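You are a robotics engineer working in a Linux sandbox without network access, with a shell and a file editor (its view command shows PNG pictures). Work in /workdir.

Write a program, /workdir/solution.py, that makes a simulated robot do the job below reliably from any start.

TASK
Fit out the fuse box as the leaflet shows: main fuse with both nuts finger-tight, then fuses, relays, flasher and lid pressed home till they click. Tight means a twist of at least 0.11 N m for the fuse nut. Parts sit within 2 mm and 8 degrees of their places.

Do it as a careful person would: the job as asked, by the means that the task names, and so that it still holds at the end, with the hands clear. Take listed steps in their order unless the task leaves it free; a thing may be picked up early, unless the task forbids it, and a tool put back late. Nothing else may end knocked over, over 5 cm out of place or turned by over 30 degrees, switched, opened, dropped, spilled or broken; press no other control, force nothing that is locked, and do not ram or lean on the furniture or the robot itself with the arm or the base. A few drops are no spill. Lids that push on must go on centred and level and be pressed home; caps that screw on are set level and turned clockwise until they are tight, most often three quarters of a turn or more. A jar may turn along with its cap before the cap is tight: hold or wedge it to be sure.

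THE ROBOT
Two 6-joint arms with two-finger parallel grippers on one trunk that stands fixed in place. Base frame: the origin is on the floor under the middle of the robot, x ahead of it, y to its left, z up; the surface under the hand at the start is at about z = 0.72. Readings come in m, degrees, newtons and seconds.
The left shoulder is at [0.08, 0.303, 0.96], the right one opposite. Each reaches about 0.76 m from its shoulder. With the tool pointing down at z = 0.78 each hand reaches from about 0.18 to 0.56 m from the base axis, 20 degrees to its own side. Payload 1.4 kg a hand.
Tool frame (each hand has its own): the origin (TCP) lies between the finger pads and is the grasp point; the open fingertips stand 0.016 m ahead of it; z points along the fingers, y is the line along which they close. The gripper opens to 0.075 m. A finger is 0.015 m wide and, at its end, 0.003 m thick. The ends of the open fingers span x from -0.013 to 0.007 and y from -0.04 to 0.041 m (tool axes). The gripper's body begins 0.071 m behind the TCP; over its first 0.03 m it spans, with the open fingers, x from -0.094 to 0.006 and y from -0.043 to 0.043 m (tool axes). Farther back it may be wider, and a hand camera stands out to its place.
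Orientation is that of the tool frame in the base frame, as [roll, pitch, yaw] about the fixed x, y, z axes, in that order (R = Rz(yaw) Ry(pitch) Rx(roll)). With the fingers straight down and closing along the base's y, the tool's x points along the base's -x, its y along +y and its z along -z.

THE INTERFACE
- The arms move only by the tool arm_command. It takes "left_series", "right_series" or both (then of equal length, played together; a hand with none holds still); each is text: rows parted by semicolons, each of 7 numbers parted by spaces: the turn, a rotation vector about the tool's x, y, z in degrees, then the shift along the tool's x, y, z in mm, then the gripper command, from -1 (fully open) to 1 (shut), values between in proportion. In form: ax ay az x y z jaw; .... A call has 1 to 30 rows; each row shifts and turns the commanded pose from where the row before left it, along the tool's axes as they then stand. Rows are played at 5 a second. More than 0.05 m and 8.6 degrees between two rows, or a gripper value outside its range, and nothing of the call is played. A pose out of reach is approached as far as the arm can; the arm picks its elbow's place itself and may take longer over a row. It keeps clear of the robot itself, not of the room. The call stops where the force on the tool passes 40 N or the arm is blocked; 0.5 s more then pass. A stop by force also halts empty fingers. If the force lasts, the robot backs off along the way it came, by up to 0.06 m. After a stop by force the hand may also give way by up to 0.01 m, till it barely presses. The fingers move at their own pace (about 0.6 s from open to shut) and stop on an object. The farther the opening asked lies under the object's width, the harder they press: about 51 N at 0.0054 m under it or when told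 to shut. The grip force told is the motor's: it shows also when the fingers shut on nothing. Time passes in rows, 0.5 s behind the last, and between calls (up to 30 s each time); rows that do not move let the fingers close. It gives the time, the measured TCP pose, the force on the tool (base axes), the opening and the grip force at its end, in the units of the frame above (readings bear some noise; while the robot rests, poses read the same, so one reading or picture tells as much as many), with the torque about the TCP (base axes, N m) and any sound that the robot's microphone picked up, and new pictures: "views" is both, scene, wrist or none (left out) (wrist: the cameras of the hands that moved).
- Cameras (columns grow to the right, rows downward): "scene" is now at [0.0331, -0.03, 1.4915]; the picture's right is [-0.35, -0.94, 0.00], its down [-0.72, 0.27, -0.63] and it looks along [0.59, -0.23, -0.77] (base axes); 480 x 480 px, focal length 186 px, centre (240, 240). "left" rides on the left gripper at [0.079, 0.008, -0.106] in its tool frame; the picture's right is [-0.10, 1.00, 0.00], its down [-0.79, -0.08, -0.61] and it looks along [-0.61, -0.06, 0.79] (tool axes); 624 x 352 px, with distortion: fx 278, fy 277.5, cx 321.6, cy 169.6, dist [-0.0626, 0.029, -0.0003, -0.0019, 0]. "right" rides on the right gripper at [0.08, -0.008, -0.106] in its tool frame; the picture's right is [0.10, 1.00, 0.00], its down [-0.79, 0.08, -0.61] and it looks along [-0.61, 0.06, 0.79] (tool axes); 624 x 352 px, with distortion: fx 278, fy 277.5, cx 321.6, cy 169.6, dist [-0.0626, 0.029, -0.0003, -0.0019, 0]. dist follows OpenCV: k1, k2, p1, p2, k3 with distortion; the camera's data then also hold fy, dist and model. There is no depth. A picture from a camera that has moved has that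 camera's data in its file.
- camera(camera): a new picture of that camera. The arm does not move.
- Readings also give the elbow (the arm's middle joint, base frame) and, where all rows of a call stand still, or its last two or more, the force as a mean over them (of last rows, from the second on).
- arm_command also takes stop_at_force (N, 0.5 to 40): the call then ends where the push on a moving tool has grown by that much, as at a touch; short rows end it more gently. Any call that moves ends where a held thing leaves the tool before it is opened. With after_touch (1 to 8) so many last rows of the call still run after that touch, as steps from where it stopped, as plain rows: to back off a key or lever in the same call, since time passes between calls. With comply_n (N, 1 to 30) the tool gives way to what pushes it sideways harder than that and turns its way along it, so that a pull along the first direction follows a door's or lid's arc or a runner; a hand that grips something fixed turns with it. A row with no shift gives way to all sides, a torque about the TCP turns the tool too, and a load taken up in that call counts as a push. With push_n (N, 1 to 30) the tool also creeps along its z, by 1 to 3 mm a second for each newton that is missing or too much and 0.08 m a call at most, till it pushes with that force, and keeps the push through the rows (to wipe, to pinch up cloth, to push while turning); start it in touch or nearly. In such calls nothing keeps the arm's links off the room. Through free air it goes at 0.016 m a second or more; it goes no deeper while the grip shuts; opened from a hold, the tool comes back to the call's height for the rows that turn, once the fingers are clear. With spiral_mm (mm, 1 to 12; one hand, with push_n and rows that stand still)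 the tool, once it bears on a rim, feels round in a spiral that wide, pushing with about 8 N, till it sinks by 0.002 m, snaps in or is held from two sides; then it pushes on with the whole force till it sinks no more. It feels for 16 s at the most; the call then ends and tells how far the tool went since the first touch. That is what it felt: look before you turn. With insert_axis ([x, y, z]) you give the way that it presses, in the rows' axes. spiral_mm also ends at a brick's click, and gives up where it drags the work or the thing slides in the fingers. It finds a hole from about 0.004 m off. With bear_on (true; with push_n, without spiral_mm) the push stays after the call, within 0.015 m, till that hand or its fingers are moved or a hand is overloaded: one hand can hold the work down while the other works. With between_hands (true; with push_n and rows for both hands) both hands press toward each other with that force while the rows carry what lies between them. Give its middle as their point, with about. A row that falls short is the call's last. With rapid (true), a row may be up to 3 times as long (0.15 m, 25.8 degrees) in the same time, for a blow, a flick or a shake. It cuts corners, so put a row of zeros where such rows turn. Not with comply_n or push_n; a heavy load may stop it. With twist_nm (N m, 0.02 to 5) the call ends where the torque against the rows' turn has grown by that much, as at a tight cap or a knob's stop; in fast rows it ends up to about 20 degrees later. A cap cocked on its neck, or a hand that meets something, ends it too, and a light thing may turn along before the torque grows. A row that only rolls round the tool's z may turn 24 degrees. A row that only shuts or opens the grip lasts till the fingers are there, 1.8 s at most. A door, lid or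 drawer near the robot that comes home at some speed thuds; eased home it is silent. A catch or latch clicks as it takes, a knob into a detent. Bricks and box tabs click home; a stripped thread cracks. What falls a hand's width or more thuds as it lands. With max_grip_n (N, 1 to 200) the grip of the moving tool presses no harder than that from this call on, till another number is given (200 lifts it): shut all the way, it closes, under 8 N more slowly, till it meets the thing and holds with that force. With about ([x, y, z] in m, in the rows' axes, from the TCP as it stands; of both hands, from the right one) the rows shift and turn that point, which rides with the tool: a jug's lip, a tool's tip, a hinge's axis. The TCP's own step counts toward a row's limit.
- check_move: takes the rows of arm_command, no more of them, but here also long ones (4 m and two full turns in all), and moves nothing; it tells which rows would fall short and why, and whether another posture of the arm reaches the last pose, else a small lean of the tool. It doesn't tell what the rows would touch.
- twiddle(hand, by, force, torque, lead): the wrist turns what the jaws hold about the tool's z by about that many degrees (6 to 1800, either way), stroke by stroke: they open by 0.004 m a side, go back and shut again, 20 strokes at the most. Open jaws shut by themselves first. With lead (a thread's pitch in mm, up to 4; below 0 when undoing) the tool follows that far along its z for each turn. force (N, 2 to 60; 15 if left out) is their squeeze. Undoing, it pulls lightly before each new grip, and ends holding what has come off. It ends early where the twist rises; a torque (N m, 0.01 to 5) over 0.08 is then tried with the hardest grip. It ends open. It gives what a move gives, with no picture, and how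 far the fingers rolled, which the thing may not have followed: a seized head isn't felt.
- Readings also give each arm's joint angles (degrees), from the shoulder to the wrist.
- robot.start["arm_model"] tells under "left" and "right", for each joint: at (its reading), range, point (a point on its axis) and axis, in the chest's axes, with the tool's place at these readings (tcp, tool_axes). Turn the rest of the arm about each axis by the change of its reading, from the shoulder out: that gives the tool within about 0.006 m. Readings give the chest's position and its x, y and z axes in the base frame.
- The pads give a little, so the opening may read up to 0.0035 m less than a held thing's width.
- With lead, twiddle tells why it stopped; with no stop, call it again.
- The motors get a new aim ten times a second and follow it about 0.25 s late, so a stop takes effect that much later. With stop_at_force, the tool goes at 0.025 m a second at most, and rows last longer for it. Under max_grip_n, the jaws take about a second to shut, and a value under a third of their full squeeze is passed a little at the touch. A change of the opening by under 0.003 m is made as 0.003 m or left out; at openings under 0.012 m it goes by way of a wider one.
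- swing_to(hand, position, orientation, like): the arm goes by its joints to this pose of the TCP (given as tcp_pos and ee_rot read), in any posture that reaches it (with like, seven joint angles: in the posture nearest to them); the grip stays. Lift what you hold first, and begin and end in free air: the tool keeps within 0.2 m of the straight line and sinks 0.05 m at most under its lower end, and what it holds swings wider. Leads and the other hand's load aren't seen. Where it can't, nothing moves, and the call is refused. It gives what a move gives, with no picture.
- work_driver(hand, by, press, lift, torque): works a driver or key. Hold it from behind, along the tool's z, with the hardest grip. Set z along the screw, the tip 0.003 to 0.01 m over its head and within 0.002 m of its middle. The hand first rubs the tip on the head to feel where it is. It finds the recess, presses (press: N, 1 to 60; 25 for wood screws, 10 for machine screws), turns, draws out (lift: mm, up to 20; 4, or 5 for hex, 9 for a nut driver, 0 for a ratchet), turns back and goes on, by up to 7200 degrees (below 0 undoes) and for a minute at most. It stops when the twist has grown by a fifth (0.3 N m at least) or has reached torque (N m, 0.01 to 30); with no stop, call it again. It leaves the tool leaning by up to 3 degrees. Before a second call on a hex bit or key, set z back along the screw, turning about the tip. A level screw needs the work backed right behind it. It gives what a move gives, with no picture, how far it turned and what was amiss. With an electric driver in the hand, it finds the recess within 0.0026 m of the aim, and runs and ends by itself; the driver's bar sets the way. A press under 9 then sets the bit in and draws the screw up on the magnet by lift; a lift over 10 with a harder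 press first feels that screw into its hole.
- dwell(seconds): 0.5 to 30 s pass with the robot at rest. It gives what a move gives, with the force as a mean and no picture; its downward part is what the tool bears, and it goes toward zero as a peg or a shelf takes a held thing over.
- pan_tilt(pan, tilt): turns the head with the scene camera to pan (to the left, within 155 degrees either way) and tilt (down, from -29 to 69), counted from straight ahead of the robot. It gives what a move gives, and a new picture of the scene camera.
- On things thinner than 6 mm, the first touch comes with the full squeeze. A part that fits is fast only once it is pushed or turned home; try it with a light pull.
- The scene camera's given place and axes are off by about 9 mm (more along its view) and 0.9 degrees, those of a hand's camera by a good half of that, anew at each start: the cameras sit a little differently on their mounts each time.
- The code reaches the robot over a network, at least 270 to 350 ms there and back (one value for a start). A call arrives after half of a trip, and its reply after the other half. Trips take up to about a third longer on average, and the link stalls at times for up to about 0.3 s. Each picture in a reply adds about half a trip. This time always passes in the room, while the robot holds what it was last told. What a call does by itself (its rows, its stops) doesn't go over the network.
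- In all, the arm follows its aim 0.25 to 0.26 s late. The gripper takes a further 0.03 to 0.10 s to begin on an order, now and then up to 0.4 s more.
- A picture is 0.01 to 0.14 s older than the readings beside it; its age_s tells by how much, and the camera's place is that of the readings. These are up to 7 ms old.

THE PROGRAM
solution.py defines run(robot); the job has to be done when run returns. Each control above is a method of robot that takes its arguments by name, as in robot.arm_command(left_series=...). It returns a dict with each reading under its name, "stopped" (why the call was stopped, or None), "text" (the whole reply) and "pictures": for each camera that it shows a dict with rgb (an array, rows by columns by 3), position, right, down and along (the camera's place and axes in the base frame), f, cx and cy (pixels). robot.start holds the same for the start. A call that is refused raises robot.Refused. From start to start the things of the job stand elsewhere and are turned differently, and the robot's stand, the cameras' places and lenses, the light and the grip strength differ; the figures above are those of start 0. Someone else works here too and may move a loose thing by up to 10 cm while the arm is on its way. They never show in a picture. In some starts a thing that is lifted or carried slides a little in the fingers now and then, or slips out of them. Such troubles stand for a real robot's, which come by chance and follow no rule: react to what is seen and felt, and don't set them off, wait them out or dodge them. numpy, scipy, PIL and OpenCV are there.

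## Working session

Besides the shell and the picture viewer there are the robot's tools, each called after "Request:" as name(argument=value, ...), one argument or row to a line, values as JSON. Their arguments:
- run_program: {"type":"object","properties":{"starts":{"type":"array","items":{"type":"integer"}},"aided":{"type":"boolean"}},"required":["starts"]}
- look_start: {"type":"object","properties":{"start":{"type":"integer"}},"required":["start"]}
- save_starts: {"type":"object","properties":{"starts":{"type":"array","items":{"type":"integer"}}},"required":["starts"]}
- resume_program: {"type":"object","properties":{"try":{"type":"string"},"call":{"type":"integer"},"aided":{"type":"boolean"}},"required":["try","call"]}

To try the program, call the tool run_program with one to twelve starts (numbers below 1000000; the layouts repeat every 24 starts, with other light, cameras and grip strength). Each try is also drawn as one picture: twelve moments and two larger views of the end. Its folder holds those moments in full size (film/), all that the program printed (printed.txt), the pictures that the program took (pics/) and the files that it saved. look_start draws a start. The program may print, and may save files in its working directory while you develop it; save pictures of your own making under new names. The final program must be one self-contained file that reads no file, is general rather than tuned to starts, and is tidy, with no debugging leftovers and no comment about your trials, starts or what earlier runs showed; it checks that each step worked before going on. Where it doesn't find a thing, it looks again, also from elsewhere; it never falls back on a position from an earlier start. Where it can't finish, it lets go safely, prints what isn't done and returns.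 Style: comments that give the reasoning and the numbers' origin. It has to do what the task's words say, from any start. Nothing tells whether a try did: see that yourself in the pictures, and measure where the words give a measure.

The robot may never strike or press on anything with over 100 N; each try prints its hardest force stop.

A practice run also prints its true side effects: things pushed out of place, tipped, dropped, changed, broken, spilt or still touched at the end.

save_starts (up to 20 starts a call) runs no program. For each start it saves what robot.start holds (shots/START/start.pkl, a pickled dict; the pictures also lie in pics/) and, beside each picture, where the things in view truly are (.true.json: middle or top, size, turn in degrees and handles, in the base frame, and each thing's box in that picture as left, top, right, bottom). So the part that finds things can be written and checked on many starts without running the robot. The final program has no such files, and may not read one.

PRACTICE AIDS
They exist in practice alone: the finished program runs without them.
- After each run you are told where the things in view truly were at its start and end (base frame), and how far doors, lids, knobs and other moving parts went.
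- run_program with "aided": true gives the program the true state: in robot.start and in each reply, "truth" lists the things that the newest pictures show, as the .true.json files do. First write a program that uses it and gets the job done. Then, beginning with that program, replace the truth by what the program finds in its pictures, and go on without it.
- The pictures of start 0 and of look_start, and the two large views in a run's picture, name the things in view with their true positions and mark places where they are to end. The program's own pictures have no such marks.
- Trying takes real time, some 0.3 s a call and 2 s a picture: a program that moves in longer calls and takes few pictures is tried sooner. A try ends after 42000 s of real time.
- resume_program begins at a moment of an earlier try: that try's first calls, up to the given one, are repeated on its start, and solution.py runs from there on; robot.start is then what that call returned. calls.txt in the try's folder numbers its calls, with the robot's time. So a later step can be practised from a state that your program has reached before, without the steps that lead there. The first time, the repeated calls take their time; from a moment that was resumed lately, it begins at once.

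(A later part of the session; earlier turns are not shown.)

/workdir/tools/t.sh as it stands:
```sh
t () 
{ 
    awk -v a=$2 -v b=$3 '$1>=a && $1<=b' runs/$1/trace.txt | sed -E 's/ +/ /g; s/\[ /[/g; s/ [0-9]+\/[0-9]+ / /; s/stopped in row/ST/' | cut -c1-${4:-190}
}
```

```bash
cd /workdir && cat src/s2_arm.py
```

```text
# ---------------------------------------------------------------- the arms

JOINTS = [0, 1, 3, 4, 5, 6]        # the third of the seven readings is a dummy
FULL_OPENING = 0.075
TIP = 16 * MM                      # the fingertips, ahead of the TCP
# Joint stiffness (N m / rad), from force readings against the joints' lag when pressing on the bench.
STIFFNESS = np.array([80.0, 80.0, 80.0, 10.0, 10.0, 10.0])
# Lag at which a joint breaks loose from its friction: first guesses, refined as the arm moves.
FRICTION = np.array([0.6, 1.7, 1.1, 1.3, 1.1, 0.9]) * DEG
STRETCHED = 22 * DEG               # the controller straightens the elbow to about 18 degrees
BENT = 36 * DEG                    # a straighter elbow leaves little room for corrections


def finger_solids(opening):
    """The two fingers as four convex bodies in the tool frame.

    A finger, measured with the other hand's camera, is a wedge: 13 x 3 mm at the tip, its edge
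    away from the camera sloping back at 47 degrees, 9 mm thick 30 mm up and 28 mm at its root.
    """
    tip = [(6, 0, 16), (-7, 0, 16), (6, 3, 16), (-7, 3, 16)]
    waist = [(4.5, 0, -14), (-40, 0, -14), (4.5, 9.5, -14), (-40, 7, -14)]
    root = [(2, 0, -66), (-94, 0, -55), (2.5, 28, -54), (-94, 22, -55)]
    return [(np.array(a + b) * MM + [0, opening / 2, 0]) * [1, side, 1]
            for side in (1, -1) for a, b in ((tip, waist), (waist, root))]


GRIPPER_BODY = cuboid((-0.094, -0.047, -0.10), (0.006, 0.047, -0.062))


@functools.lru_cache(maxsize=64)
def gripper_points(opening):
    """Points of the gripper and the wrist, and the distance that each must keep from things."""
    fingers = finger_solids(opening)
    groups = [(fill(fingers[k], 3 * MM), 0.0) for k in (0, 2)] + [(fill(fingers[k], 10 * MM), 4.0) for k in (1, 3)]
    groups += [(fill(GRIPPER_BODY, 14 * MM), 6.0),
               (np.linspace((-0.01, 0, -0.115), (0.07, 0, -0.115), 7), 14.0),    # the camera's stalk
               ([(0.086, 0, -0.114)], 24.0),                                     # the camera
               ([(-0.044, 0, z) for z in (-0.125, -0.15, -0.17, -0.2, -0.24, -0.28)], 48.0)]
    return (np.vstack([points for points, _ in groups]).astype(np.float32),
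            np.concatenate([np.full(len(points), radius * MM, np.float32) for points, radius in groups]))


class Hand:
    """One arm with its gripper and camera.

    Joint values `q` are always motor readings.  `tool(q)` is where the tool truly is: it adds the
    joint errors found by `calibrate`.  The command is tracked as joint values too, since friction
    and stiffness belong to the joints.
    """

    def __init__(self, robot, side):
        self.robot, self.side = robot, side
        start, model = robot.start, robot.start["arm_model"][side]
        chest = np.array(start["chest position"], float)
        self.q_start = np.array(model["at"])[JOINTS] * DEG
        self.limits = np.array(model["range"])[JOINTS] * DEG
        self.points = np.array(model["point"])[JOINTS] + chest
        self.axes = np.array([unit(model["axis"][j]) for j in JOINTS])
        self.twists = np.zeros((6, 4, 4))
        self.twists[:, :3, :3], self.twists[:, :3, 3] = np.cross(np.eye(3), self.axes[:, None]), np.cross(self.points, self.axes)
        axes = Rotation.from_matrix(np.array(model["tool_axes"]).T).as_matrix()
        self.tool_start = pose(model["tcp"] + chest, axes)
        self.shoulder, hinge, elbow, pitch, yaw, _ = self.points
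        wrist = yaw + self.axes[4] * ((pitch - yaw) @ self.axes[4])     # where the last two axes meet
        self.wrist = apply(inv(self.tool_start), wrist)
        self.hinge = np.linalg.norm((hinge - self.shoulder)[:2]) + 1j * (hinge - self.shoulder)[2]
        self.links = np.linalg.norm([elbow - hinge, pitch - elbow, wrist - pitch], axis=1)
        self.signs = np.sign(self.angles(self.forward(self.q_start + 0.01)) - self.angles(self.tool_start))
        self.zeros = self.q_start - self.signs * self.angles(self.tool_start)
        self.edge = {1: FRICTION.copy(), -1: FRICTION.copy()}
        self.jaw = -1.0
        self.load, self.grip = None, None       # the part that is held, and its pose in the tool frame
        self.heard = ""
        self.box = None                         # the box as this hand's camera last had it
        self.adrift, self.stop = False, None    # after a stop the command is unknown
        self.read(start)
        self.command = self.q.copy()
        self.eye_drawn = inv(self.forward(self.q)) @ View(start["pictures"][side]).T
        self.set_errors(np.zeros(18))
        self.sightings = []

    # -- kinematics

    def chain(self, q):
        """Tool poses by the arm's model, and their Jacobians (joints by rows; shift, then turn)."""
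        angles = (q - self.q_start)[..., None, None]
        M = np.eye(4) + np.sin(angles) * self.twists + (1 - np.cos(angles)) * (self.twists @ self.twists)
        for j in range(1, 6):
            M[..., j, :, :] = M[..., j - 1, :, :] @ M[..., j, :, :]
        T = M[..., 5, :, :] @ self.tool_start
        axes, points = ((M[..., :3, :3] @ vectors[..., None])[..., 0] for vectors in (self.axes, self.points))
        return T, np.concatenate([np.cross(axes, T[..., None, :3, 3] - points - M[..., :3, 3]), axes], -1)

    def forward(self, q):
        return self.chain(q)[0]

    def droop(self, q):
        """How far the joints give under the arm's weight: 0.44 degrees at the shoulder and 0.68 at the
        wrist for a level link; the wrist's yaw has 0.17 of play to each side."""
        _, lift, bend, wrist, yaw, _ = np.moveaxis((q - self.zeros) * self.signs, -1, 0)
        level = np.cos(lift - bend + wrist)
        shoulder = np.cos(lift) + 0.6 * np.cos(lift - bend) + 0.25 * level
        none = np.zeros_like(level)
        return np.stack([none, -0.44 * shoulder, none, -0.68 * level * np.cos(yaw), -0.17 * np.tanh(10 * np.sin(yaw)), none], -1) * DEG * self.signs

    def slip(self, q):
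        """True joint angles less the readings.  Besides a fixed offset and the droop there is a share
        that acts like a shift and a tilt of the arm's foot, up to 8.6 degrees in any joint.  Form and
        figures were fitted to pictures of the box from some hundred postures."""
        T, J = self.chain(q)
        wanted = J[..., :3] @ (self.foot + np.cross(self.tilt, T[..., :3, 3] - self.shoulder))[..., None] + J[..., 3:] @ self.tilt[:, None]
        share = np.linalg.solve(J @ np.swapaxes(J, -1, -2) + 0.008 ** 2 * np.eye(6), wanted)[..., 0]
        return self.offsets + self.droop(q) + share / np.maximum(1, np.abs(share).max(-1, keepdims=True) / (8.6 * DEG))

    def tool(self, q=None):
        q = self.q if q is None else np.asarray(q)
        return self.forward(q + self.slip(q))

    def set_errors(self, errors):
        """Errors of the six joints, of the camera's place (6) and of the arm's foot (3 shifts, 3 turns).

        The same fit gives their means, and shows that the large errors of the wrist come with others
        that keep the tool near its place: 4.2 mm of the foot for a degree of pitch, and 0.3 degrees of
        the first joint for one of yaw.
        """
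        self.errors = errors
        self.offsets = errors[:6] + [0.3 * errors[4] - errors[17], 0.09 * DEG, 0.2 * DEG, 0, 0, 0]
        self.eye = nudge(self.eye_drawn, errors[6:12])
        self.foot = errors[12:15] + (np.array([4.2, 0, -0.6]) * errors[3] / DEG + [1.3, 0, -1.4]) * MM
        self.tilt = errors[15:] - (0, 0.89 * DEG, 0)

    def angles(self, T):
        """The arm's six angles for tool poses T, each up to a sign and a constant; NaN if too far.

        Shoulder, elbow and wrist pitch work in one upright plane, in which a point is written as a
        complex number: reach + i height.
        """
        wrist = T[..., :3, :3] @ self.wrist + T[..., :3, 3] - self.shoulder
        swing = np.arctan2(wrist[..., 1], wrist[..., 0])
        flat = (T[..., 0, :3] + 1j * T[..., 1, :3]) * np.exp(-1j * swing)[..., None]
        x, y, z = np.moveaxis(flat.real + 1j * T[..., 2, :3], -1, 0)
        z = z / np.abs(z)
        upper, fore, short = self.links
        span = np.hypot(wrist[..., 0], wrist[..., 1]) + 1j * wrist[..., 2] - short * z - self.hinge
        cosine = (np.abs(span) ** 2 - upper ** 2 - fore ** 2) / (2 * upper * fore)
        bend = np.arccos(np.where(np.abs(cosine) < 1, cosine, np.nan))
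        lift = np.angle(span) + np.arctan2(fore * np.sin(bend), upper + fore * np.cos(bend))
        return np.stack([swing, lift, bend, wrap(np.angle(z) - lift + bend), np.arcsin(flat.imag[..., 2].clip(-1, 1)),
                         np.arctan2((y / z).imag, -(x / z).imag)], -1)

    def postures(self, T, elbow=BENT, margin=4 * DEG):
        """Readings at which the tool is truly at the poses T; NaN where the arm cannot take them."""
        true = self.angles(T) * self.signs + self.zeros
        q = true - self.offsets
        near = ((q > self.limits[:, 0] - 5 * DEG) & (q < self.limits[:, 1] + 5 * DEG)).all(-1)
        for _ in range(5 * near.any()):
            q[near] = true[near] - self.slip(q[near])
        fine = near & ((q > self.limits[:, 0] + margin) & (q < self.limits[:, 1] - margin)).all(-1) & (q[..., 2] > elbow)
        return np.where(fine[..., None], q, np.nan)

    def solve(self, T):
        q = self.postures(T, STRETCHED - 4 * DEG, DEG)
        if np.isnan(q[0]):
            raise Trouble("out of the %s arm's reach" % self.side)
        return q

    # -- readings

    def read(self, reply):
        """Takes the state from a reply.  The joints come in tenths of a degree, and the tool's
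        position in tenths of a millimetre; together they give the joints more finely."""
        name = self.side + "_"
        q = np.array(reply[name + "joint angles"], float)[JOINTS] * DEG
        R = Rotation.from_euler("xyz", reply[name + "ee_rot"], degrees=True).as_matrix()
        self.reading = pose(reply[name + "tcp_pos"], R)
        T, J = self.chain(q)
        weights = np.array([6e3] * 3 + [2e3] * 9)
        error = np.r_[self.reading[:3, 3] - T[:3, 3], rotvec(R @ T[:3, :3].T), np.zeros(6)]
        self.q = q + np.linalg.lstsq(np.vstack([J.T, np.eye(6)]) * weights[:, None], error * weights, rcond=None)[0]
        self.opening = reply[name + "opening"]
        self.grip_force = reply[name + "gripper_force"]
        self.force = np.array(reply.get(name + "mean force", reply[name + "contact_force"]), float)
        self.moment = np.array(reply[name + "moment"], float)
        self.reply = reply

    def holding(self):
        return self.load is not None and self.opening > self.load.kind.thinnest

    def clicked(self):
        return "snap" in self.heard or "click" in self.heard

    def check_load(self):
        if not self.holding():
            raise Trouble("the %s slipped from the fingers" % self.load.name)

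    def view(self, picture=None):
        """A picture of this hand's camera (a new one if none is given) with its true pose."""
        view = View(picture or self.robot.camera(camera=self.side)["pictures"][self.side])
        view.q, view.opening, view.tool, view.hand = self.q.copy(), self.opening, self.tool(), self
        view.T = view.tool @ self.eye
        margin = 2 if len(self.sightings) > 8 else 16        # pixels; the camera's mount is some 5 mm off at first
        view.free = view.outside([apply(view.tool, body) for body in finger_solids(self.opening) + [fill(GRIPPER_BODY, 0.02)]], margin)
        keep_view(view)  #DBG
        return view

    # -- moving

    def rows(self, commands):
        """Rows for arm_command that pass through the given joint commands."""
        rows, last = [], self.command
        for q in commands:
            step = between(self.forward(last), self.forward(q))
            parts = int(max(np.linalg.norm(step[:3]) / 0.045, np.linalg.norm(step[3:]) / (7.8 * DEG))) + 1
            for k in range(parts):
                d = between(*(self.forward(last + (q - last) * (k + i) / parts) for i in (0, 1)))
                rows.append(" ".join("%.4f" % v for v in (*d[3:] / DEG, *d[:3] / MM, self.jaw)))
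            last = q
        return rows

    def send(self, rows, **options):
        reply = self.robot.arm_command(**{self.side + "_series": ";".join(rows)}, **options)
        self.take(reply)
        return reply

    def take(self, reply):
        self.read(reply)
        self.heard += " ".join(line for line in reply["text"].splitlines() if line.startswith("heard"))
        trace(self, reply)  #DBG

    def play(self, commands, **options):
        """Commands the joints as given.  Returns whether all of it was played."""
        if self.adrift:
            self.rebase()
        rows = self.rows(commands)
        for first in range(0, len(rows), 30):
            reply = self.send(rows[first:first + 30], **options)
            if reply["stopped"] or "out of reach" in reply["text"]:
                self.command, self.adrift, self.stop = self.q.copy(), True, reply["stopped"] or "out of reach"
                self.rebase()
                return False
        self.command = np.array(commands[-1])
        return True

    def rebase(self):
        """Sets the command to where the arm is.  Rows are relative, so that their small errors add up."""
        q, angles = self.q.copy(), Rotation.from_matrix(self.reading[:3, :3]).as_euler("xyz", degrees=True)
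        with contextlib.suppress(self.robot.Refused):        # too near the robot's body
            self.take(self.robot.swing_to(hand=self.side, position=self.reading[:3, 3].tolist(),
                                          orientation=angles.tolist(), like=self.reply[self.side + "_joint angles"]))
            self.command, self.adrift = q, False

    def lead(self, direction):
        return np.where(direction > 0, self.edge[1], -self.edge[-1]) * np.abs(direction)

    def learn(self, missed, way, gain):
        """A joint that fell short has more friction than was thought, one that overshot has less.  The straighter the
        elbow, the more the controller's own aim for it scatters, and the less there is to learn."""
        gain = gain * min(1.0, self.q[2] / (60 * DEG)) ** np.array([0, 2, 3, 0, 0, 0])
        for j in np.flatnonzero(way):
            edge = self.edge[int(way[j])]
            edge[j] = np.clip(edge[j] + gain[j] * np.clip(missed[j] * way[j], -0.6 * DEG, 0.6 * DEG), 0.1 * DEG, FRICTION[j] + 1.5 * DEG)

    def stopped(self):
        return Trouble("the %s arm was stopped: %s" % (self.side, self.stop))

    def follow(self, path, learn=True, push=0.0, **options):
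        """Moves the joints along `path`.  A joint only turns while its command leads it by its
        friction lag, so that lead is added on the way and taken off at the end."""
        at, way, commands = self.q.copy(), np.zeros(6), []
        for q in path:
            moving = np.abs(q - at) > 0.04 * DEG
            way = np.where(moving, np.sign(q - at), way)
            if not commands:
                commands.append(at + 0.8 * self.lead(way))
            at = np.where(moving, q, at)
            commands.append(at + self.lead(way) - push * self.lever((0, 0, TIP))[:, 2] / STIFFNESS)
        commands, start = commands + commands[-1:] * 2 + [at], self.q.copy()
        while not self.play(commands, **options):        # next to the robot's body, the lead alone can be refused
            if self.stop != "out of reach" or len(commands) == 1 or np.abs(self.q - start).max() > 2 * DEG:
                raise self.stopped()
            del commands[0]
        if learn:
            self.learn(at - self.q, way, np.full(6, 0.6))

    def kick(self, step, **options):
        """A small step of the joints.  A lead that lasts for only one row moves a joint by 0.3 of what
        it has beyond the friction, which gives finer steps than stick and slip otherwise allow.
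        Returns False if the arm is at the end of its reach."""
        start, way = self.q.copy(), np.sign(step)
        short = np.abs(step) < 0.35 * DEG
        held = start + np.where(short, 0, step + self.lead(way))
        peak = held + np.where(short, step / 0.3 + self.lead(way) + 0.2 * DEG * way, 0)
        played = self.play([held] * (0 if short.all() else 2) + [peak, start + step], **options)
        if played:
            self.learn(start + step - self.q, way, np.where(short, 1.0, 0.5))
        elif self.stop != "out of reach":
            raise self.stopped()
        return played

    def line(self, T, step=15 * MM, start=None):
        """Joint path that takes the tool straight to T."""
        A = self.tool(start)
        d = between(A, T)
        count = int(max(np.linalg.norm(d[:3]) / step, np.linalg.norm(d[3:]) / (5 * DEG))) + 1
        return [self.solve(nudge(A, d * k / count)) for k in range(1, count + 1)]

    def arc(self, goal, start=None):
        """Joint path that turns all joints evenly, in steps of about a row."""
        q = self.q if start is None else start
        count = int(np.abs((goal - q) / [4, 4, 4, 5, 6, 7]).max() / DEG) + 1
        return [q + (goal - q) * k / count for k in range(1, count + 1)]

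    def go(self, T, step=15 * MM, **options):
        self.follow(self.line(T, step), **options)

    def lever(self, point):
        """How `point` of the tool moves with each joint (by rows)."""
        T, J = self.chain(self.q + self.slip(self.q))
        return J[:, :3] + np.cross(J[:, 3:], T[:3, :3] @ point)

    def settle(self, T, point=(0, 0, TIP), within=0.5 * MM, angle=0.7 * DEG, weight=1.0, tries=30):
        """Brings `point` of the tool onto its place in the pose T; returns by how much it is still too high.

        T may be a function that tells the pose from a new picture.  Each step of a joint lands a little
        off, so as few joints move as will do: the wrist is left alone once it is within `angle`, and the
        large joints make up for it.  Where a `dip` follows, the error along its way has less `weight`.
        """
        options = {"views": "wrist"} if callable(T) else {}
        if callable(T):
            self.play([self.command], **options)
        for attempt in range(tries + 1):
            goal = T(self.view(self.reply["pictures"][self.side])) if callable(T) else T
            J, miss = self.lever(point), apply(goal, point) - apply(self.tool(), point)
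            scale = np.eye(3) - (1 - weight) * np.outer(unit(J[1]), unit(J[1]))
            error, step = miss @ scale, self.solve(goal) - self.q
            step *= np.abs(step) > angle * np.array([np.inf, np.inf, np.inf, 1, 0.7, 0.7]) * (1 + 0.15 * attempt)
            if (np.linalg.norm(error) < within and not step.any()) or attempt == tries:
                log('settled', attempt, error / MM, 'elbow %.0f' % (self.q[2] / DEG))  #DBG
                return -miss[2]
            J, within = J @ scale, within * 1.08
            error -= step @ J
            for joints in [], [0], [1], [0, 1], [0, 2], [1, 2], [0, 1, 2]:
                turns = np.linalg.solve(J[joints] @ J[joints].T + 1e-4 * np.eye(len(joints)), J[joints] @ error)
                if np.linalg.norm(error - turns @ J[joints]) < 0.7 * within:
                    break
            step[joints] = turns
            if not self.kick(step, **options):
                return -miss[2]

    def dip(self, distance, force):
        """Lowers the tool by `distance` and on until it bears with about `force`.  The shoulder alone does
        it: a way that is known exactly, since the other joints stay stuck."""
        down = -self.lever((0, 0, TIP))[1, 2] * np.eye(6)[1]
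        start = self.q + 0.9 * self.lead(np.sign(down))
        extra = distance * down / (down @ down) + force * down / STIFFNESS + 0.1 * self.lead(np.sign(down))
        self.play([start + extra * k / 4 for k in range(5)] + [start + extra] * 2 + [self.q.copy()])

    def press(self, T, point, force, onward=False):
        """Moves `point` of the tool straight to its place in T and pushes on with `force`; `onward` from the last push.

        Each joint is commanded beyond its place by just the torque that this force asks of it.  A
        plain command beyond the contact would push askew and let the soft wrist fold.
        """
        goal = self.solve(T)
        torque = self.lever(point) @ force
        way = np.where(np.abs(goal - self.q) > 0.12 * DEG, np.sign(goal - self.q), 0)
        start = self.command if onward else self.q + 0.9 * self.lead(way)
        peak = goal + 0.9 * self.lead(way) + torque / STIFFNESS
        self.play([*np.linspace(start, peak, 6)] + [peak] * 3)
        return self.force

    def ease(self):
        self.play([(self.command + self.q) / 2, self.q.copy()])

    def set_opening(self, opening):
        """Opens or closes the fingers to a width, with the arm at rest."""
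        self.jaw = float(np.clip(1 - 2 * opening / FULL_OPENING, -1, 1))
        self.play([self.command] * 3)
```

```bash
cd /workdir && for r in 067_start101 059_start72 064_start1006; do echo == $r; n=$(grep -m1 'PICK lid' runs/$r/log.txt | sed 's/^\[\([0-9]*\).*/\1/'); tools/l $r $n 9999 'faces|settled|box|PICTURE|checkpoint|\] at|pressed|cand' 150 | head -40; grep 'left the tool' runs/$r/trace.txt | cut -c1-150; done
```

```text
== 067_start101
[251 82 552] print blue [0.24 -0 -0.02 -0.02]
[251 82 552] print neutral [0.25 -0.01 0.02 -0.02]
[251 82 552] print flasher -12.0 0.6500883
[251 82 552] print neutral [0.38 -0.02 -0.05 -0.02]
[251 82 552] print pink 0.207 0.060
[251 82 552] print green 0.102 0.087
[251 82 552] FOUND main fuse 0.80 [0.37 0.21 0.73] [0 0 1]
[251 82 552] FOUND left nut 0.86 [0.7 0.16 0.72] [-0 0 1]
[251 82 552] FOUND right nut 0.81 [0.39 0.4 0.72] [0 0 1]
[251 82 552] FOUND 30 A cartridge 0.93 [0.25 -0.26 0.73] [1 -0 -0]
[251 82 552] FOUND 40 A cartridge 0.92 [0.39 0.08 0.73] [1 0 0]
[251 82 552] FOUND horn relay 0.67 [0.27 -0.31 0.73] [0 -1 -0]
[251 82 552] FOUND fan relay 0.81 [0.38 0.03 0.73] [0 -1 -0]
[251 82 552] FOUND pump relay 0.81 [0.63 -0.02 0.73] [0 -1 0]
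[251 82 552] FOUND flasher 0.74 [0.32 -0.12 0.73] [-0.21 0.98 -0 ]
[251 82 552] FOUND 10 A#1 0.91 [0.38 -0.07 0.72] [-0 1 -0]
[251 82 552] FOUND 15 A#2 0.94 [0.51 -0.39 0.72] [0 1 0]
[251 82 552] FOUND 20 A#3 0.91 [0.31 -0.25 0.72] [-0 1 -0]
[251 82 552] FOUND 10 A#4 0.85 [0.62 -0.13 0.72] [0 1 -0]
[251 82 552] FOUND 30 A#5 0.95 [0.35 -0.02 0.72] [0 1 -0]
[251 82 552] FOUND 15 A#6 0.92 [0.61 -0.09 0.72] [0 1 -0]
[251 82 552] FOUND 5 A#7 0.92 [0.26 -0.13 0.72] [-0 1 -0]
[251 82 552] FOUND 20 A#8 0.89 [0.58 -0.35 0.72] [0 1 0]
[251 82 552] FOUND lid 0.88 [0.6 0.24 0.77] [-0.01 0 1 ]
[251 82 552] PICK lid left [-0 -0 1] [0 1 0] 30 0 0.0115 0.0660
[255 83 591] locate lid 0.90 shown 1.00 True [-0.14 1.51 -0.12] [-0.19 -0.2 -0.62]
[260 84 598] locate lid 0.94 shown 1.00 True [-0.22 -1.19 0.05] [0.02 -0.06 -0.43]
[271 84 614] shut left 0.0495 0.0500
[272 84 616] LAY lid [0.56 0.3 0.77] [-0 -0 1]
[281 84 633] PICK main fuse right [0 0 1] [-1 0 0] 30 0 0.0120 0.0340
[286 85 648] locate main fuse 0.83 shown 1.00 True [-0.7 -1.71 -0.27] [-1.15 1.41 -0.37]
[291 86 655] locate main fuse 0.82 shown 1.00 True [-1.29 1.09 -0.06] [-0.4 0.38 0.33]
[312 86 690] shut right 0.0166 0.0180
[318 88 702] held right 2.66 [1.74 -0.33 0.46]
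[333 95 726] gauge -2.0 [7.58 -0.22 15.72]
[352 106 756] RESULT main fuse
[352 106 756] PICK left nut left [0 -0 1] [0.87 -0.5 0 ] 50 25 0.0100 0.0290
[357 107 772] locate left nut 0.97 shown 1.00 True [-0.41 0.49 -0.2 ] [0 -0 -4.62]
[362 108 780] locate left nut 0.94 shown 1.00 True [-0.44 1.44 -0.4 ] [-0.02 0.37 19.57]
[395 108 835] shut left 0.0 0.0130
1264 2655.8 2973/223 send r tip [501.85 -51.6  765.35] q [ 20.08  43.12 102.02  -0.71  53.31 -40.2 ] F [ 1.1 -0.2  0.6] M [-0.01 -0.02 -0.03] op 0.0 4
1288 2701.8 3033/228 send r tip [503.23 -53.48 763.7 ] q [ 19.89  43.2  102.52  -1.68  53.49 -40.49] F [-0.8 -1.8  1.7] M [-0.01 -0.02 -0.01] op 0.0 4
1304 2732.4 3071/234 send r tip [504.5  -47.31 768.92] q [28.99 43.19 93.48 10.68 84.2  -7.91] F [3.1 0.5 1.8] M [0.02 0.07 0.05] op 0.0 0.0 stopped i
2921 5688.4 6832/301 send l tip [516.07  14.86 888.61] q [ 36.28  36.41  79.49  27.58 106.02  17.77] F [-0.8 -0.1  0.5] M [-0.1  -0.05 -0.01] op 0.0 3
== 059_start72
[2484 669 5179] RESULT 20 A#8
[2484 669 5179] PICK lid left [-0 -0 1] [-1 0 0] 50 0 0.0115 0.0305
[2489 670 5193] locate lid 0.51 shown 1.00 True [-0.22 1.6 -0.06] [0.2 0.97 0.39]
[2495 671 5201] locate lid 0.58 shown 1.00 True [0.12 -1.4 0.04] [-0.25 -0.59 -0.46]
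[2501 671 5212] shut left 0.0136 0.0145
[2502 671 5214] LAY lid [0.36 0.02 0.77] [-0 -0 1]
[2511 671 5236] PICK lid right [0 0 1] [0 -1 0] 20 0 0.0115 0.0660
[2516 672 5252] locate lid 0.89 shown 1.00 True [-0.46 2.54 -0.18] [0.14 -0.09 0.36]
[2518 673 5255] locate lid 0.86 shown 1.00 True [-0.63 0.48 -0.1 ] [-0.19 -0.34 0.62]
[2528 673 5269] shut right 0.0496 0.0500
[2532 673 5278] TROUBLE the right arm was stopped: stopped in row 6 (right hand): the held thing left the tool; the commanded pose is now the measured
[2546 676 5304] FOUND lid 0.83 [0.37 0.02 0.77] [-0.01 0 1 ]
[2546 676 5304] PICK lid right [0 0 1] [0 1 0] 20 0 0.0115 0.0660
[2551 677 5320] locate lid 0.89 shown 1.00 True [-1.2 -2.45 0.03] [-0.05 -0.29 -0.3 ]
[2553 678 5323] locate lid 0.90 shown 1.00 True [-0.27 0.04 -0.04] [-0.13 -0.06 -0.18]
[2561 678 5334] shut right 0.0496 0.0500
[2567 680 5346] held right 2.78 [-0.28 0.68 -0.35]
[2574 684 5358] gauge -0.2 [-0.59 0.69 12.47]
[2600 696 5401] RESULT lid
743 1706.0 1605/142 send r tip [ 549.3  -202.21  768.58] q [  3.01  48.02  86.92  24.81  55.69 -56.18] F [-1.7 -0.7  2.1] M [-0.01 -0.02  0.03] op 0.0
1512 3294.8 3782/225 send r tip [ 481.29 -529.03  816.7 ] q [-28.48  49.89  66.    52.61  85.29 -18.3 ] F [-3.8  2.1  0.6] M [ 0.05 -0.09  0.04] op 0.
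1546 3357.3 3866/228 send r tip [ 353.36 -477.93  770.36] q [-37.12  31.16 111.45  37.86  91.61  72.5 ] F [-0.5  0.1 -1.1] M [-0.04 -0.03  0.02] op 0.
2530 5274.1 6811/274 send r tip [415.97 -16.35 837.6 ] q [ 40.12  41.61  75.73  55.73 106.7   62.81] F [-2.1 -2.6  0. ] M [-0.04  0.01 -0.02] op 0.0 3
== 064_start1006
[2129 651 4615] RESULT 20 A#8
[2129 651 4615] PICK lid left [-0 -0 1] [1 0 0] 30 0 0.0115 0.0305
[2134 652 4628] locate lid 0.86 shown 1.00 True [-0.5 1.66 -0.12] [0.04 0.59 0.04]
[2136 653 4632] locate lid 0.87 shown 1.00 True [-0.19 0.28 -0.05] [-0.03 0.03 0.01]
[2141 653 4641] shut left 0.0134 0.0145
[2143 653 4645] TROUBLE the left arm was stopped: stopped in row 8 (left hand): the held thing left the tool; the commanded pose is now the measured o
[2156 656 4668] FOUND lid 0.77 [0.55 0.13 0.77] [0 -0 1]
[2156 656 4668] PICK lid left [-0 -0 1] [1 0 0] 15 0 0.0115 0.0305
[2160 657 4680] locate lid 0.89 shown 1.00 True [-0.19 0.72 -0.03] [-0.41 0.38 0.26]
[2166 658 4689] locate lid 0.88 shown 1.00 True [0 -0.71 0.01] [0.02 -0.1 -0.07]
[2177 658 4707] shut left 0.0135 0.0145
[2178 658 4710] LAY lid [0.32 0.18 0.77] [-0 -0 1]
[2185 658 4727] PICK lid right [0 0 1] [1 0 0] 20 0 0.0115 0.0305
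[2190 659 4742] locate lid 0.89 shown 1.00 True [0.26 -1.14 -0.11] [-0.08 0.13 0.32]
[2200 660 4756] locate lid 0.89 shown 1.00 False [-0.54 1.17 0.12] [0.21 -0.01 0.01]
[2207 660 4768] shut right 0.0135 0.0145
[2213 662 4781] held right 3.48 [-0.09 0.69 -0.22]
[2221 667 4795] gauge -0.8 [-1.82 0.73 14.07]
[2249 681 4845] RESULT lid
567 1369.1 2192/106 send r tip [453.19 -83.8  766.37] q [ 19.77  41.1   99.43  23.52  53.99 -68.79] F [-1.6 -0.4  2.7] M [ 0.04 -0.04  0.02] op 0.0 20
858 2064.5 3409/169 send r tip [ 446.99 -134.63  765.37] q [ 11.08  33.99 118.42   1.72  49.53 -57.38] F [-1.2 -0.3  2.1] M [ 0.01 -0.02 -0.02] op 0.0
871 2090.3 3453/173 send r tip [ 444.12 -133.38  764.71] q [ 16.62  30.23 122.02  -3.4   65.   -39.5 ] F [ 0.5  0.2 -0.5] M [0.   0.05 0.03] op 0.0072
2142 4643.8 7823/235 send l tip [556.94 126.45 805.88] q [20.71 47.52 76.21 30.3  98.49 14.71] F [ 1.8 -0.2 -0.9] M [-0.04 -0.03 -0.03] op 0.0 40.4 st
```

```bash
cd /workdir; tools/l 067_start101 2890 9999 'faces|settled|box|checkpoint|\] at|pressed|cand' 170 | head -40; source tools/t.sh; t 067_start101 2917 2925 150
```

```text
[2890 947 5636] locate lid 0.49 shown 1.00 True [1.13 19.56 1.37] [-2.25 1.17 -9.19]
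[2890 947 5636] OTHERWISE
[2890 947 5636] PICK lid left [0 0 1] [0 1 0] 30 0 0.0115 0.0660
[2894 948 5642] locate lid 0.95 shown 1.00 True [-2.51 14.4 -0.11] [2.16 -0.65 4.65]
[2898 949 5648] locate lid 0.95 shown 1.00 False [-0.84 0.63 -0.16] [0.16 -0.44 0.53]
[2911 949 5666] shut left 0.0493 0.0500
[2917 951 5679] held left 3.00 [0.62 -0.69 -0.17]
[2922 952 5690] TROUBLE the left arm was stopped: stopped in row 8 (left hand): the held thing left the tool; the commanded pose is now the measured one 
[2928 952 5699] PICTURE short stopped in row 8 (left hand): the held thing left the tool; the commanded pose is now the measured one [0.71 7.15 4.02 2.54 -1.63 -0.1 ]
[2931 953 5705] PICTURE short stopped in row 8 (left hand): the held thing left the tool; the commanded pose is now the measured one [1.31 6.81 3.05 -3.01 8.42 -2.67]
[3021 983 5883] FOUND lid 0.79 [0.42 0.29 0.77] [-0 -0 1]
[3021 983 5883] PICK lid left [0 0 1] [0 1 0] 30 0 0.0115 0.0660
[3025 984 5895] locate lid 0.86 shown 1.00 True [-1.32 -0.98 -0.28] [0.24 0.43 0.24]
[3030 985 5903] locate lid 0.86 shown 1.00 True [-0.49 1.19 0.02] [-0.26 -0.1 0.19]
[3036 985 5912] shut left 0.0494 0.0500
[3042 987 5925] held left 3.43 [-0.01 -0.68 -0.33]
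[3051 993 5939] gauge -0.0 [1.46 -0.68 13.4 ]
[3082 1008 5992] RESULT lid
2917 5679.3 send l tip [542.41 149.65 855.78] q [27.52 45.21 71.59 41.48 121.91 14.1 ] F [1.11 14.6 6.49] M [1. -0.23 0.42] op 0.0491 55.7 
2918 5683.6 send l tip [543.27 151.69 848.04] q [27.62 45.62 73.1 39.31 123. 14.19] F [-0.3 15.9 14.3] M [0.43 0.05 0.37] op 0.0491 55.0 
2919 5684.7 rebase l tip [544.23 160.59 851.3 ] q [27.08 45.5 72.99 39.88 124.3 13.83] F [-0.5 1.3 1.4] M [-0.14 0.17 0.03] op 0.0491 54.9 
2920 5685.7 send l tip [544.31 160.97 851.53] q [27.07 45.49 72.99 39.9 124.4 13.83] F [0.51 0.88 0.28] M [-0.03 0.08 0.05] op 0.0491 55.1 
2921 5688.4 send l tip [516.07 14.86 888.61] q [36.28 36.41 79.49 27.58 106.02 17.77] F [-0.8 -0.1 0.5] M [-0.1 -0.05 -0.01] op 0.0 36.6 ST 8 (left ha
2922 5689.6 rebase l tip [515.94 16.25 889.36] q [36.4 36.32 79.5 27.78 106.71 17.8 ] F [-0.3 -0.2 0.6] M [0. -0.02 0.02] op 0.0 37.3 
2923 5690.6 send l tip [516.29 16.75 889.37] q [36.33 36.32 79.49 27.78 106.69 17.77] F [0.3 0.1 0. ] M [0. -0.01 -0.03] op 0.0 37.5 
2924 5692.1 send l tip [516.23 16.69 889.31] q [36.34 36.33 79.49 27.78 106.69 17.78] F [-0.05 0.22 -0.34] M [0. -0.04 0.01] op 0.006 0.1 
2925 5693.1 send r tip [247.16 -357.69 934.45] q [-12.83 -9.89 119.91 67.49 89.35 -27.41] F [1.1 0.1 0.5] M [0. 0. 0.02] op 0.0296 0.1 
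```

```bash
cd /workdir && source tools/t.sh; t 067_start101 2884 2896 170;  t 067_start101 2909 2936 190; tools/vv 067_start101 2 947 949 950 951 952 953
```

```text
2884 5623.6 send l tip [461.64 -43.55 754.16] q [41.65 59.92 61.99 39.87 98.23 28.21] F [-3.09 1.72 4.53] M [-0.05 -0.08 0. ] op 0.0036 56.1 
2885 5625.6 send l tip [462. -43.24 754.42] q [41.62 59.9 61.98 39.88 98.27 28.19] F [-0.14 -0.17 0.7 ] M [-0.01 0.02 -0.01] op 0.0095 0.0 
2886 5628.0 send l tip [461.65 -46.26 793.32] q [41.83 56.19 60.08 44.59 98.3 28.41] F [-1. -0.3 0.7] M [-0.01 0.02 0.02] op 0.0095 0.1 
2887 5630.4 send l tip [461.69 -46.25 793.32] q [41.82 56.19 60.08 44.58 98.3 28.41] F [0.27 -0.46 0.24] M [0.02 0. -0.02] op 0.0657 0.0 
2888 5634.1 send l tip [554.81 301.35 806.31] q [1.48 38.3 93.08 18.68 97.6 14.77] F [1.2 0.6 0.1] M [-0.03 -0.02 0. ] op 0.0657 0.0 
2889 5635.1 rebase l tip [554.71 302.29 806.17] q [1.39 38.31 93.09 18.68 97.64 14.73] F [0. -0.2 0.7] M [0.03 0.03 0.03] op 0.0657 0.2 
2890 5636.0 send l tip [554.71 302.35 806.17] q [1.38 38.31 93.09 18.68 97.64 14.72] F [0.03 0.23 -0.01] M [0.02 0.02 -0.01] op 0.0657 0.0 
2891 5637.9 send l tip [554.71 302.35 806.17] q [1.38 38.31 93.09 18.68 97.64 14.72] F [0.15 0.21 0.16] M [-0.01 -0.01 -0.01] op 0.0657 0.0 
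2892 5639.9 send l tip [555.3 320.15 803.16] q [-2.91 39.49 91.27 20.09 88.9 3.77] F [0.8 -0.4 -0.2] M [0.04 -0.04 -0.01] op 0.0657 0.1 
2893 5640.9 rebase l tip [555.41 320.88 803.09] q [-2.96 39.53 91.22 20.11 89. 3.8 ] F [-0.2 -0.3 -0.3] M [0. -0.01 -0.01] op 0.0657 0.0 
2894 5641.9 send l tip [555.41 320.88 803.09] q [-2.96 39.53 91.22 20.11 89. 3.8 ] F [0.1 0.03 -0.17] M [0.03 0.01 0.01] op 0.0657 0.1 
2895 5644.1 send l tip [553.51 332.12 785.19] q [-3.22 41.2 92.91 16.8 92.48 6. ] F [-0.5 -0.2 0.1] M [0.02 -0.03 -0.01] op 0.0657 0.0 
2896 5645.3 send l tip [554.08 332.27 787.31] q [-3.23 40.93 92.93 16.82 92.49 5.99] F [-2. 0.7 -0.1] M [0.01 -0.01 0. ] op 0.0657 0.0 
2909 5662.7 send l tip [558.26 335.07 771.48] q [-3.4 43.54 92.41 14.69 92.92 6.28] F [0.3 -0.6 0.2] M [-0.04 0.01 -0.01] op 0.0657 0.0 
2910 5663.9 send l tip [558.36 334.95 771.22] q [-3.39 43.59 92.38 14.68 92.92 6.29] F [0.1 0.3 0.1] M [0.01 0.02 0.03] op 0.0657 0.0 
2911 5665.5 send l tip [558.32 335.09 771.21] q [-3.39 43.59 92.38 14.68 92.98 6.29] F [-0.79 -0.24 -0.19] M [0.1 0. -0.02] op 0.0493 55.7 
2912 5667.9 send l tip [547.12 332.86 806.56] q [-3.2 38.3 92.19 21.28 92.98 6.41] F [-0.3 0. -1.6] M [-0.02 0.01 -0.02] op 0.0493 55.9 
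2913 5672.5 send l tip [541.36 150.99 854.23] q [27.21 43.91 74.21 39.11 121.18 13.98] F [1.4 16.1 7.2] M [0.86 -0.24 0.39] op 0.0491 55.3 
2914 5673.6 rebase l tip [542.38 159.58 856.06] q [26.68 43.89 74.19 39.48 122.39 13.62] F [-0.2 0.8 -1.9] M [0.01 0. 0.05] op 0.0491 55.2 
2915 5674.6 send l tip [542.37 160.05 856.37] q [26.67 43.85 74.22 39.49 122.48 13.61] F [0.2 1.32 -0.99] M [0.08 -0.03 0.05] op 0.0491 55.6 
2916 5678.3 send l tip [542.31 149.39 855.71] q [27.56 45.22 71.59 41.48 121.92 14.11] F [1.4 14.7 7.5] M [0.89 -0.27 0.35] op 0.0491 55.5 
2917 5679.3 send l tip [542.41 149.65 855.78] q [27.52 45.21 71.59 41.48 121.91 14.1 ] F [1.11 14.6 6.49] M [1. -0.23 0.42] op 0.0491 55.7 
2918 5683.6 send l tip [543.27 151.69 848.04] q [27.62 45.62 73.1 39.31 123. 14.19] F [-0.3 15.9 14.3] M [0.43 0.05 0.37] op 0.0491 55.0 
2919 5684.7 rebase l tip [544.23 160.59 851.3 ] q [27.08 45.5 72.99 39.88 124.3 13.83] F [-0.5 1.3 1.4] M [-0.14 0.17 0.03] op 0.0491 54.9 
2920 5685.7 send l tip [544.31 160.97 851.53] q [27.07 45.49 72.99 39.9 124.4 13.83] F [0.51 0.88 0.28] M [-0.03 0.08 0.05] op 0.0491 55.1 
2921 5688.4 send l tip [516.07 14.86 888.61] q [36.28 36.41 79.49 27.58 106.02 17.77] F [-0.8 -0.1 0.5] M [-0.1 -0.05 -0.01] op 0.0 36.6 ST 8 (left hand): the held thing left the tool; the c
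2922 5689.6 rebase l tip [515.94 16.25 889.36] q [36.4 36.32 79.5 27.78 106.71 17.8 ] F [-0.3 -0.2 0.6] M [0. -0.02 0.02] op 0.0 37.3 
2923 5690.6 send l tip [516.29 16.75 889.37] q [36.33 36.32 79.49 27.78 106.69 17.77] F [0.3 0.1 0. ] M [0. -0.01 -0.03] op 0.0 37.5 
2924 5692.1 send l tip [516.23 16.69 889.31] q [36.34 36.33 79.49 27.78 106.69 17.78] F [-0.05 0.22 -0.34] M [0. -0.04 0.01] op 0.006 0.1 
2925 5693.1 send r tip [247.16 -357.69 934.45] q [-12.83 -9.89 119.91 67.49 89.35 -27.41] F [1.1 0.1 0.5] M [0. 0. 0.02] op 0.0296 0.1 
2926 5694.5 send r tip [247.16 -357.66 934.45] q [-12.82 -9.89 119.91 67.49 89.35 -27.4 ] F [1.41 -0.48 0.73] M [0. 0. 0.04] op 0.0296 0.1 
2927 5698.2 send l tip [516.48 31.79 896.85] q [22. 57.09 38.28 69.47 74.3 47.23] F [-0.2 2.8 20. ] M [1.44 -0.76 0.26] op 0.0064 2.2 
2928 5699.3 rebase l tip [517.87 32.58 901.17] q [21.9 56.52 38.41 69.31 74.42 47.26] F [-3.5 1.5 -0.1] M [0.11 -0.08 -0.02] op 0.0061 0.1 
2929 5700.3 send l tip [518.11 32.65 901.43] q [21.88 56.53 38.33 69.34 74.43 47.31] F [-1.5 0.53 0.74] M [0.04 -0.04 0.01] op 0.006 0.1 
2930 5704.1 send l tip [569.05 77.99 908.04] q [11.09 53.44 49.73 58.71 62.8 78.89] F [-0.9 5.1 19.8] M [0.71 0.6 0.02] op 0.0061 0.1 
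2931 5705.2 rebase l tip [569.18 78.08 912.79] q [10.93 53.05 49.72 58.79 62.23 78.99] F [-0.4 0.7 4.3] M [0.17 0.1 0. ] op 0.006 0.2 
2932 5706.1 send l tip [569.18 78.07 912.92] q [10.93 53.03 49.71 58.8 62.23 78.99] F [0.02 0.68 2.25] M [0.07 0.05 -0.01] op 0.006 0.1 
2933 5711.4 send l tip [249.44 359. 934.91] q [-11.9 -6.79 117.4 69.39 89.1 -27. ] F [-0.4 -0.1 -0.6] M [-0.04 0. 0.02] op 0.006 0.0 
2934 5716.4 send r tip [523.63 -14.4 823.19] q [42.58 56.95 57.12 51.6 107.37 -75.6 ] F [1.3 -0.2 0. ] M [0.01 0.02 -0.03] op 0.0296 0.0 
2935 5717.4 rebase r tip [523.42 -14.12 822.95] q [42.62 56.99 57.09 51.61 107.38 -75.53] F [-0.2 -0.5 -0.7] M [-0.03 -0.02 0.04] op 0.0296 0.2 
2936 5718.4 send r tip [523.42 -14.12 822.95] q [42.62 56.99 57.09 51.61 107.38 -75.53] F [-0.21 -0.15 0.04] M [-0.02 0.04 -0.02] op 0.0296 0.0 
```

View /workdir/pics/a.png

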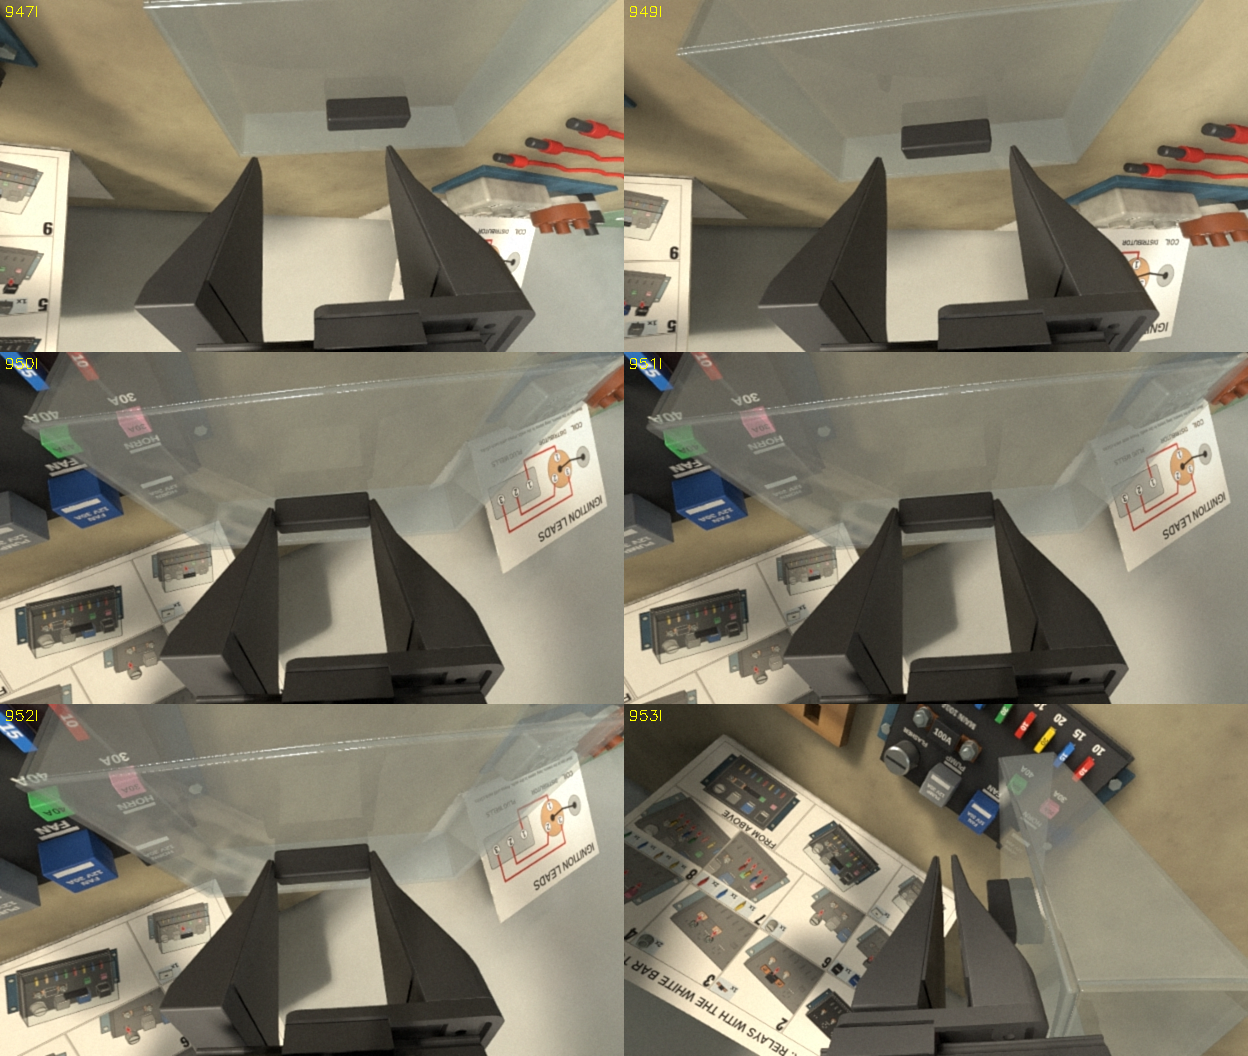

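```bash
cd /workdir
sed -n 1,74p src/s1h_shape.py; grep -n '^2913 \|^2348 ' runs/067_start101/calls.txt runs/067_start103/calls.txt | cut -c1-1500; head -3 runs/067_start101/calls.txt | cut -c1-300
```

```text
# ---------------------------------------------------------------- shapes

class Solid:
    """A convex body of one colour, given by its corners in mm."""

    def __init__(self, corners, colour):
        self.corners, self.colour = np.array(corners, float) * MM, colour
        hull = ConvexHull(self.corners)
        self.planes, self.triangles = hull.equations, self.corners[hull.simplices]
        self.edges = [(*self.corners[np.delete(hull.simplices[i], k)], self.planes[i, :3], self.planes[j, :3])
                      for i, neighbours in enumerate(hull.neighbors) for k, j in enumerate(neighbours)
                      if i < j and self.planes[i, :3] @ self.planes[j, :3] < 0.9999]

    def contains(self, points):
        return (points @ self.planes[:, :3].T + self.planes[:, 3]).max(-1) < 0

    def hides(self, points, eye):
        """Whether the body lies between the points and the eye."""
        height = points @ self.planes[:, :3].T + self.planes[:, 3] + 0.1 * MM
        slope = (eye - points) @ self.planes[:, :3].T + 1e-12
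        s = -height / slope
        return np.where(slope < 0, s, 0).max(-1).clip(0) < np.where(slope > 0, s, 1).min(-1).clip(None, 1)


def brick(low, high, colour):
    return Solid(cuboid(low, high), colour)


def prism(radius, low, high, colour, sides=20, at=(0, 0)):
    angles = np.arange(sides) * 2 * np.pi / sides
    return Solid([(at[0] + radius * np.cos(a), at[1] + radius * np.sin(a), z) for a in angles for z in (low, high)], colour)


class Shape:
    """Convex bodies that make up a thing, with evenly spread points on its skin and its edges."""

    def __init__(self, solids, shiny):
        self.solids, self.shiny = solids, shiny
        self.corners = np.vstack([solid.corners for solid in solids])
        self.low, self.high = self.corners.min(0), self.corners.max(0)

    def outside(self, points, own):
        return ~np.any([np.zeros(len(points), bool)] + [solid.contains(points) for solid in self.solids if solid is not own], 0)

    def skin(self):
        """For each colour: points, normals times the area that each stands for."""
        groups = {}
        for solid in [solid for solid in self.solids if solid.colour]:
            a, b, c = solid.triangles.transpose(1, 0, 2)
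            areas = np.linalg.norm(np.cross(b - a, c - a), axis=1) / 2
            count = int(np.clip(areas.sum() / (2.2 * MM) ** 2, 16, 300))
            share = (np.arange(count) + 0.5) / count * areas.sum()
            face = np.searchsorted(np.cumsum(areas), share)
            s = np.sqrt((np.cumsum(areas)[face] - share) / areas[face])[:, None]
            t = (np.arange(count) * 0.618034 % 1)[:, None]        # the golden ratio spreads them evenly
            points, normals = (a[face] + s * ((b - a)[face] + t * (c - b)[face])), solid.planes[face, :3]
            keep = self.outside(points + 0.1 * MM * normals, solid)
            groups.setdefault(solid.colour, []).append(np.hstack([points, normals * areas.sum() / count])[keep])
        return {colour: np.hsplit(np.vstack(rows).astype(np.float32), 2) for colour, rows in groups.items()}

    def edges(self):
        """Points 1.5 mm apart: place, direction, and the normals of the two faces that meet there."""
        rows = []
        for solid in self.solids:
            for a, b, n, m in solid.edges:
                count = max(1, int(np.linalg.norm(b - a) / (1.5 * MM)))
                points = np.linspace(a, b, count + 2)[1:-1]
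                keep = self.outside(points + 0.1 * MM * n, solid) & self.outside(points + 0.1 * MM * m, solid)
                rows += [(p, unit(b - a), n, m) for p in points[keep]]
        return np.array(rows).transpose(1, 0, 2)
runs/067_start101/calls.txt:2348:2348 4623.7 s arm_command
runs/067_start101/calls.txt:2913:2913 5644.1 s arm_command
runs/067_start103/calls.txt:2348:2348 5059.2 s arm_command
1 3.7 s arm_command
2 6.7 s arm_command
3 8.0 s pan_tilt
```

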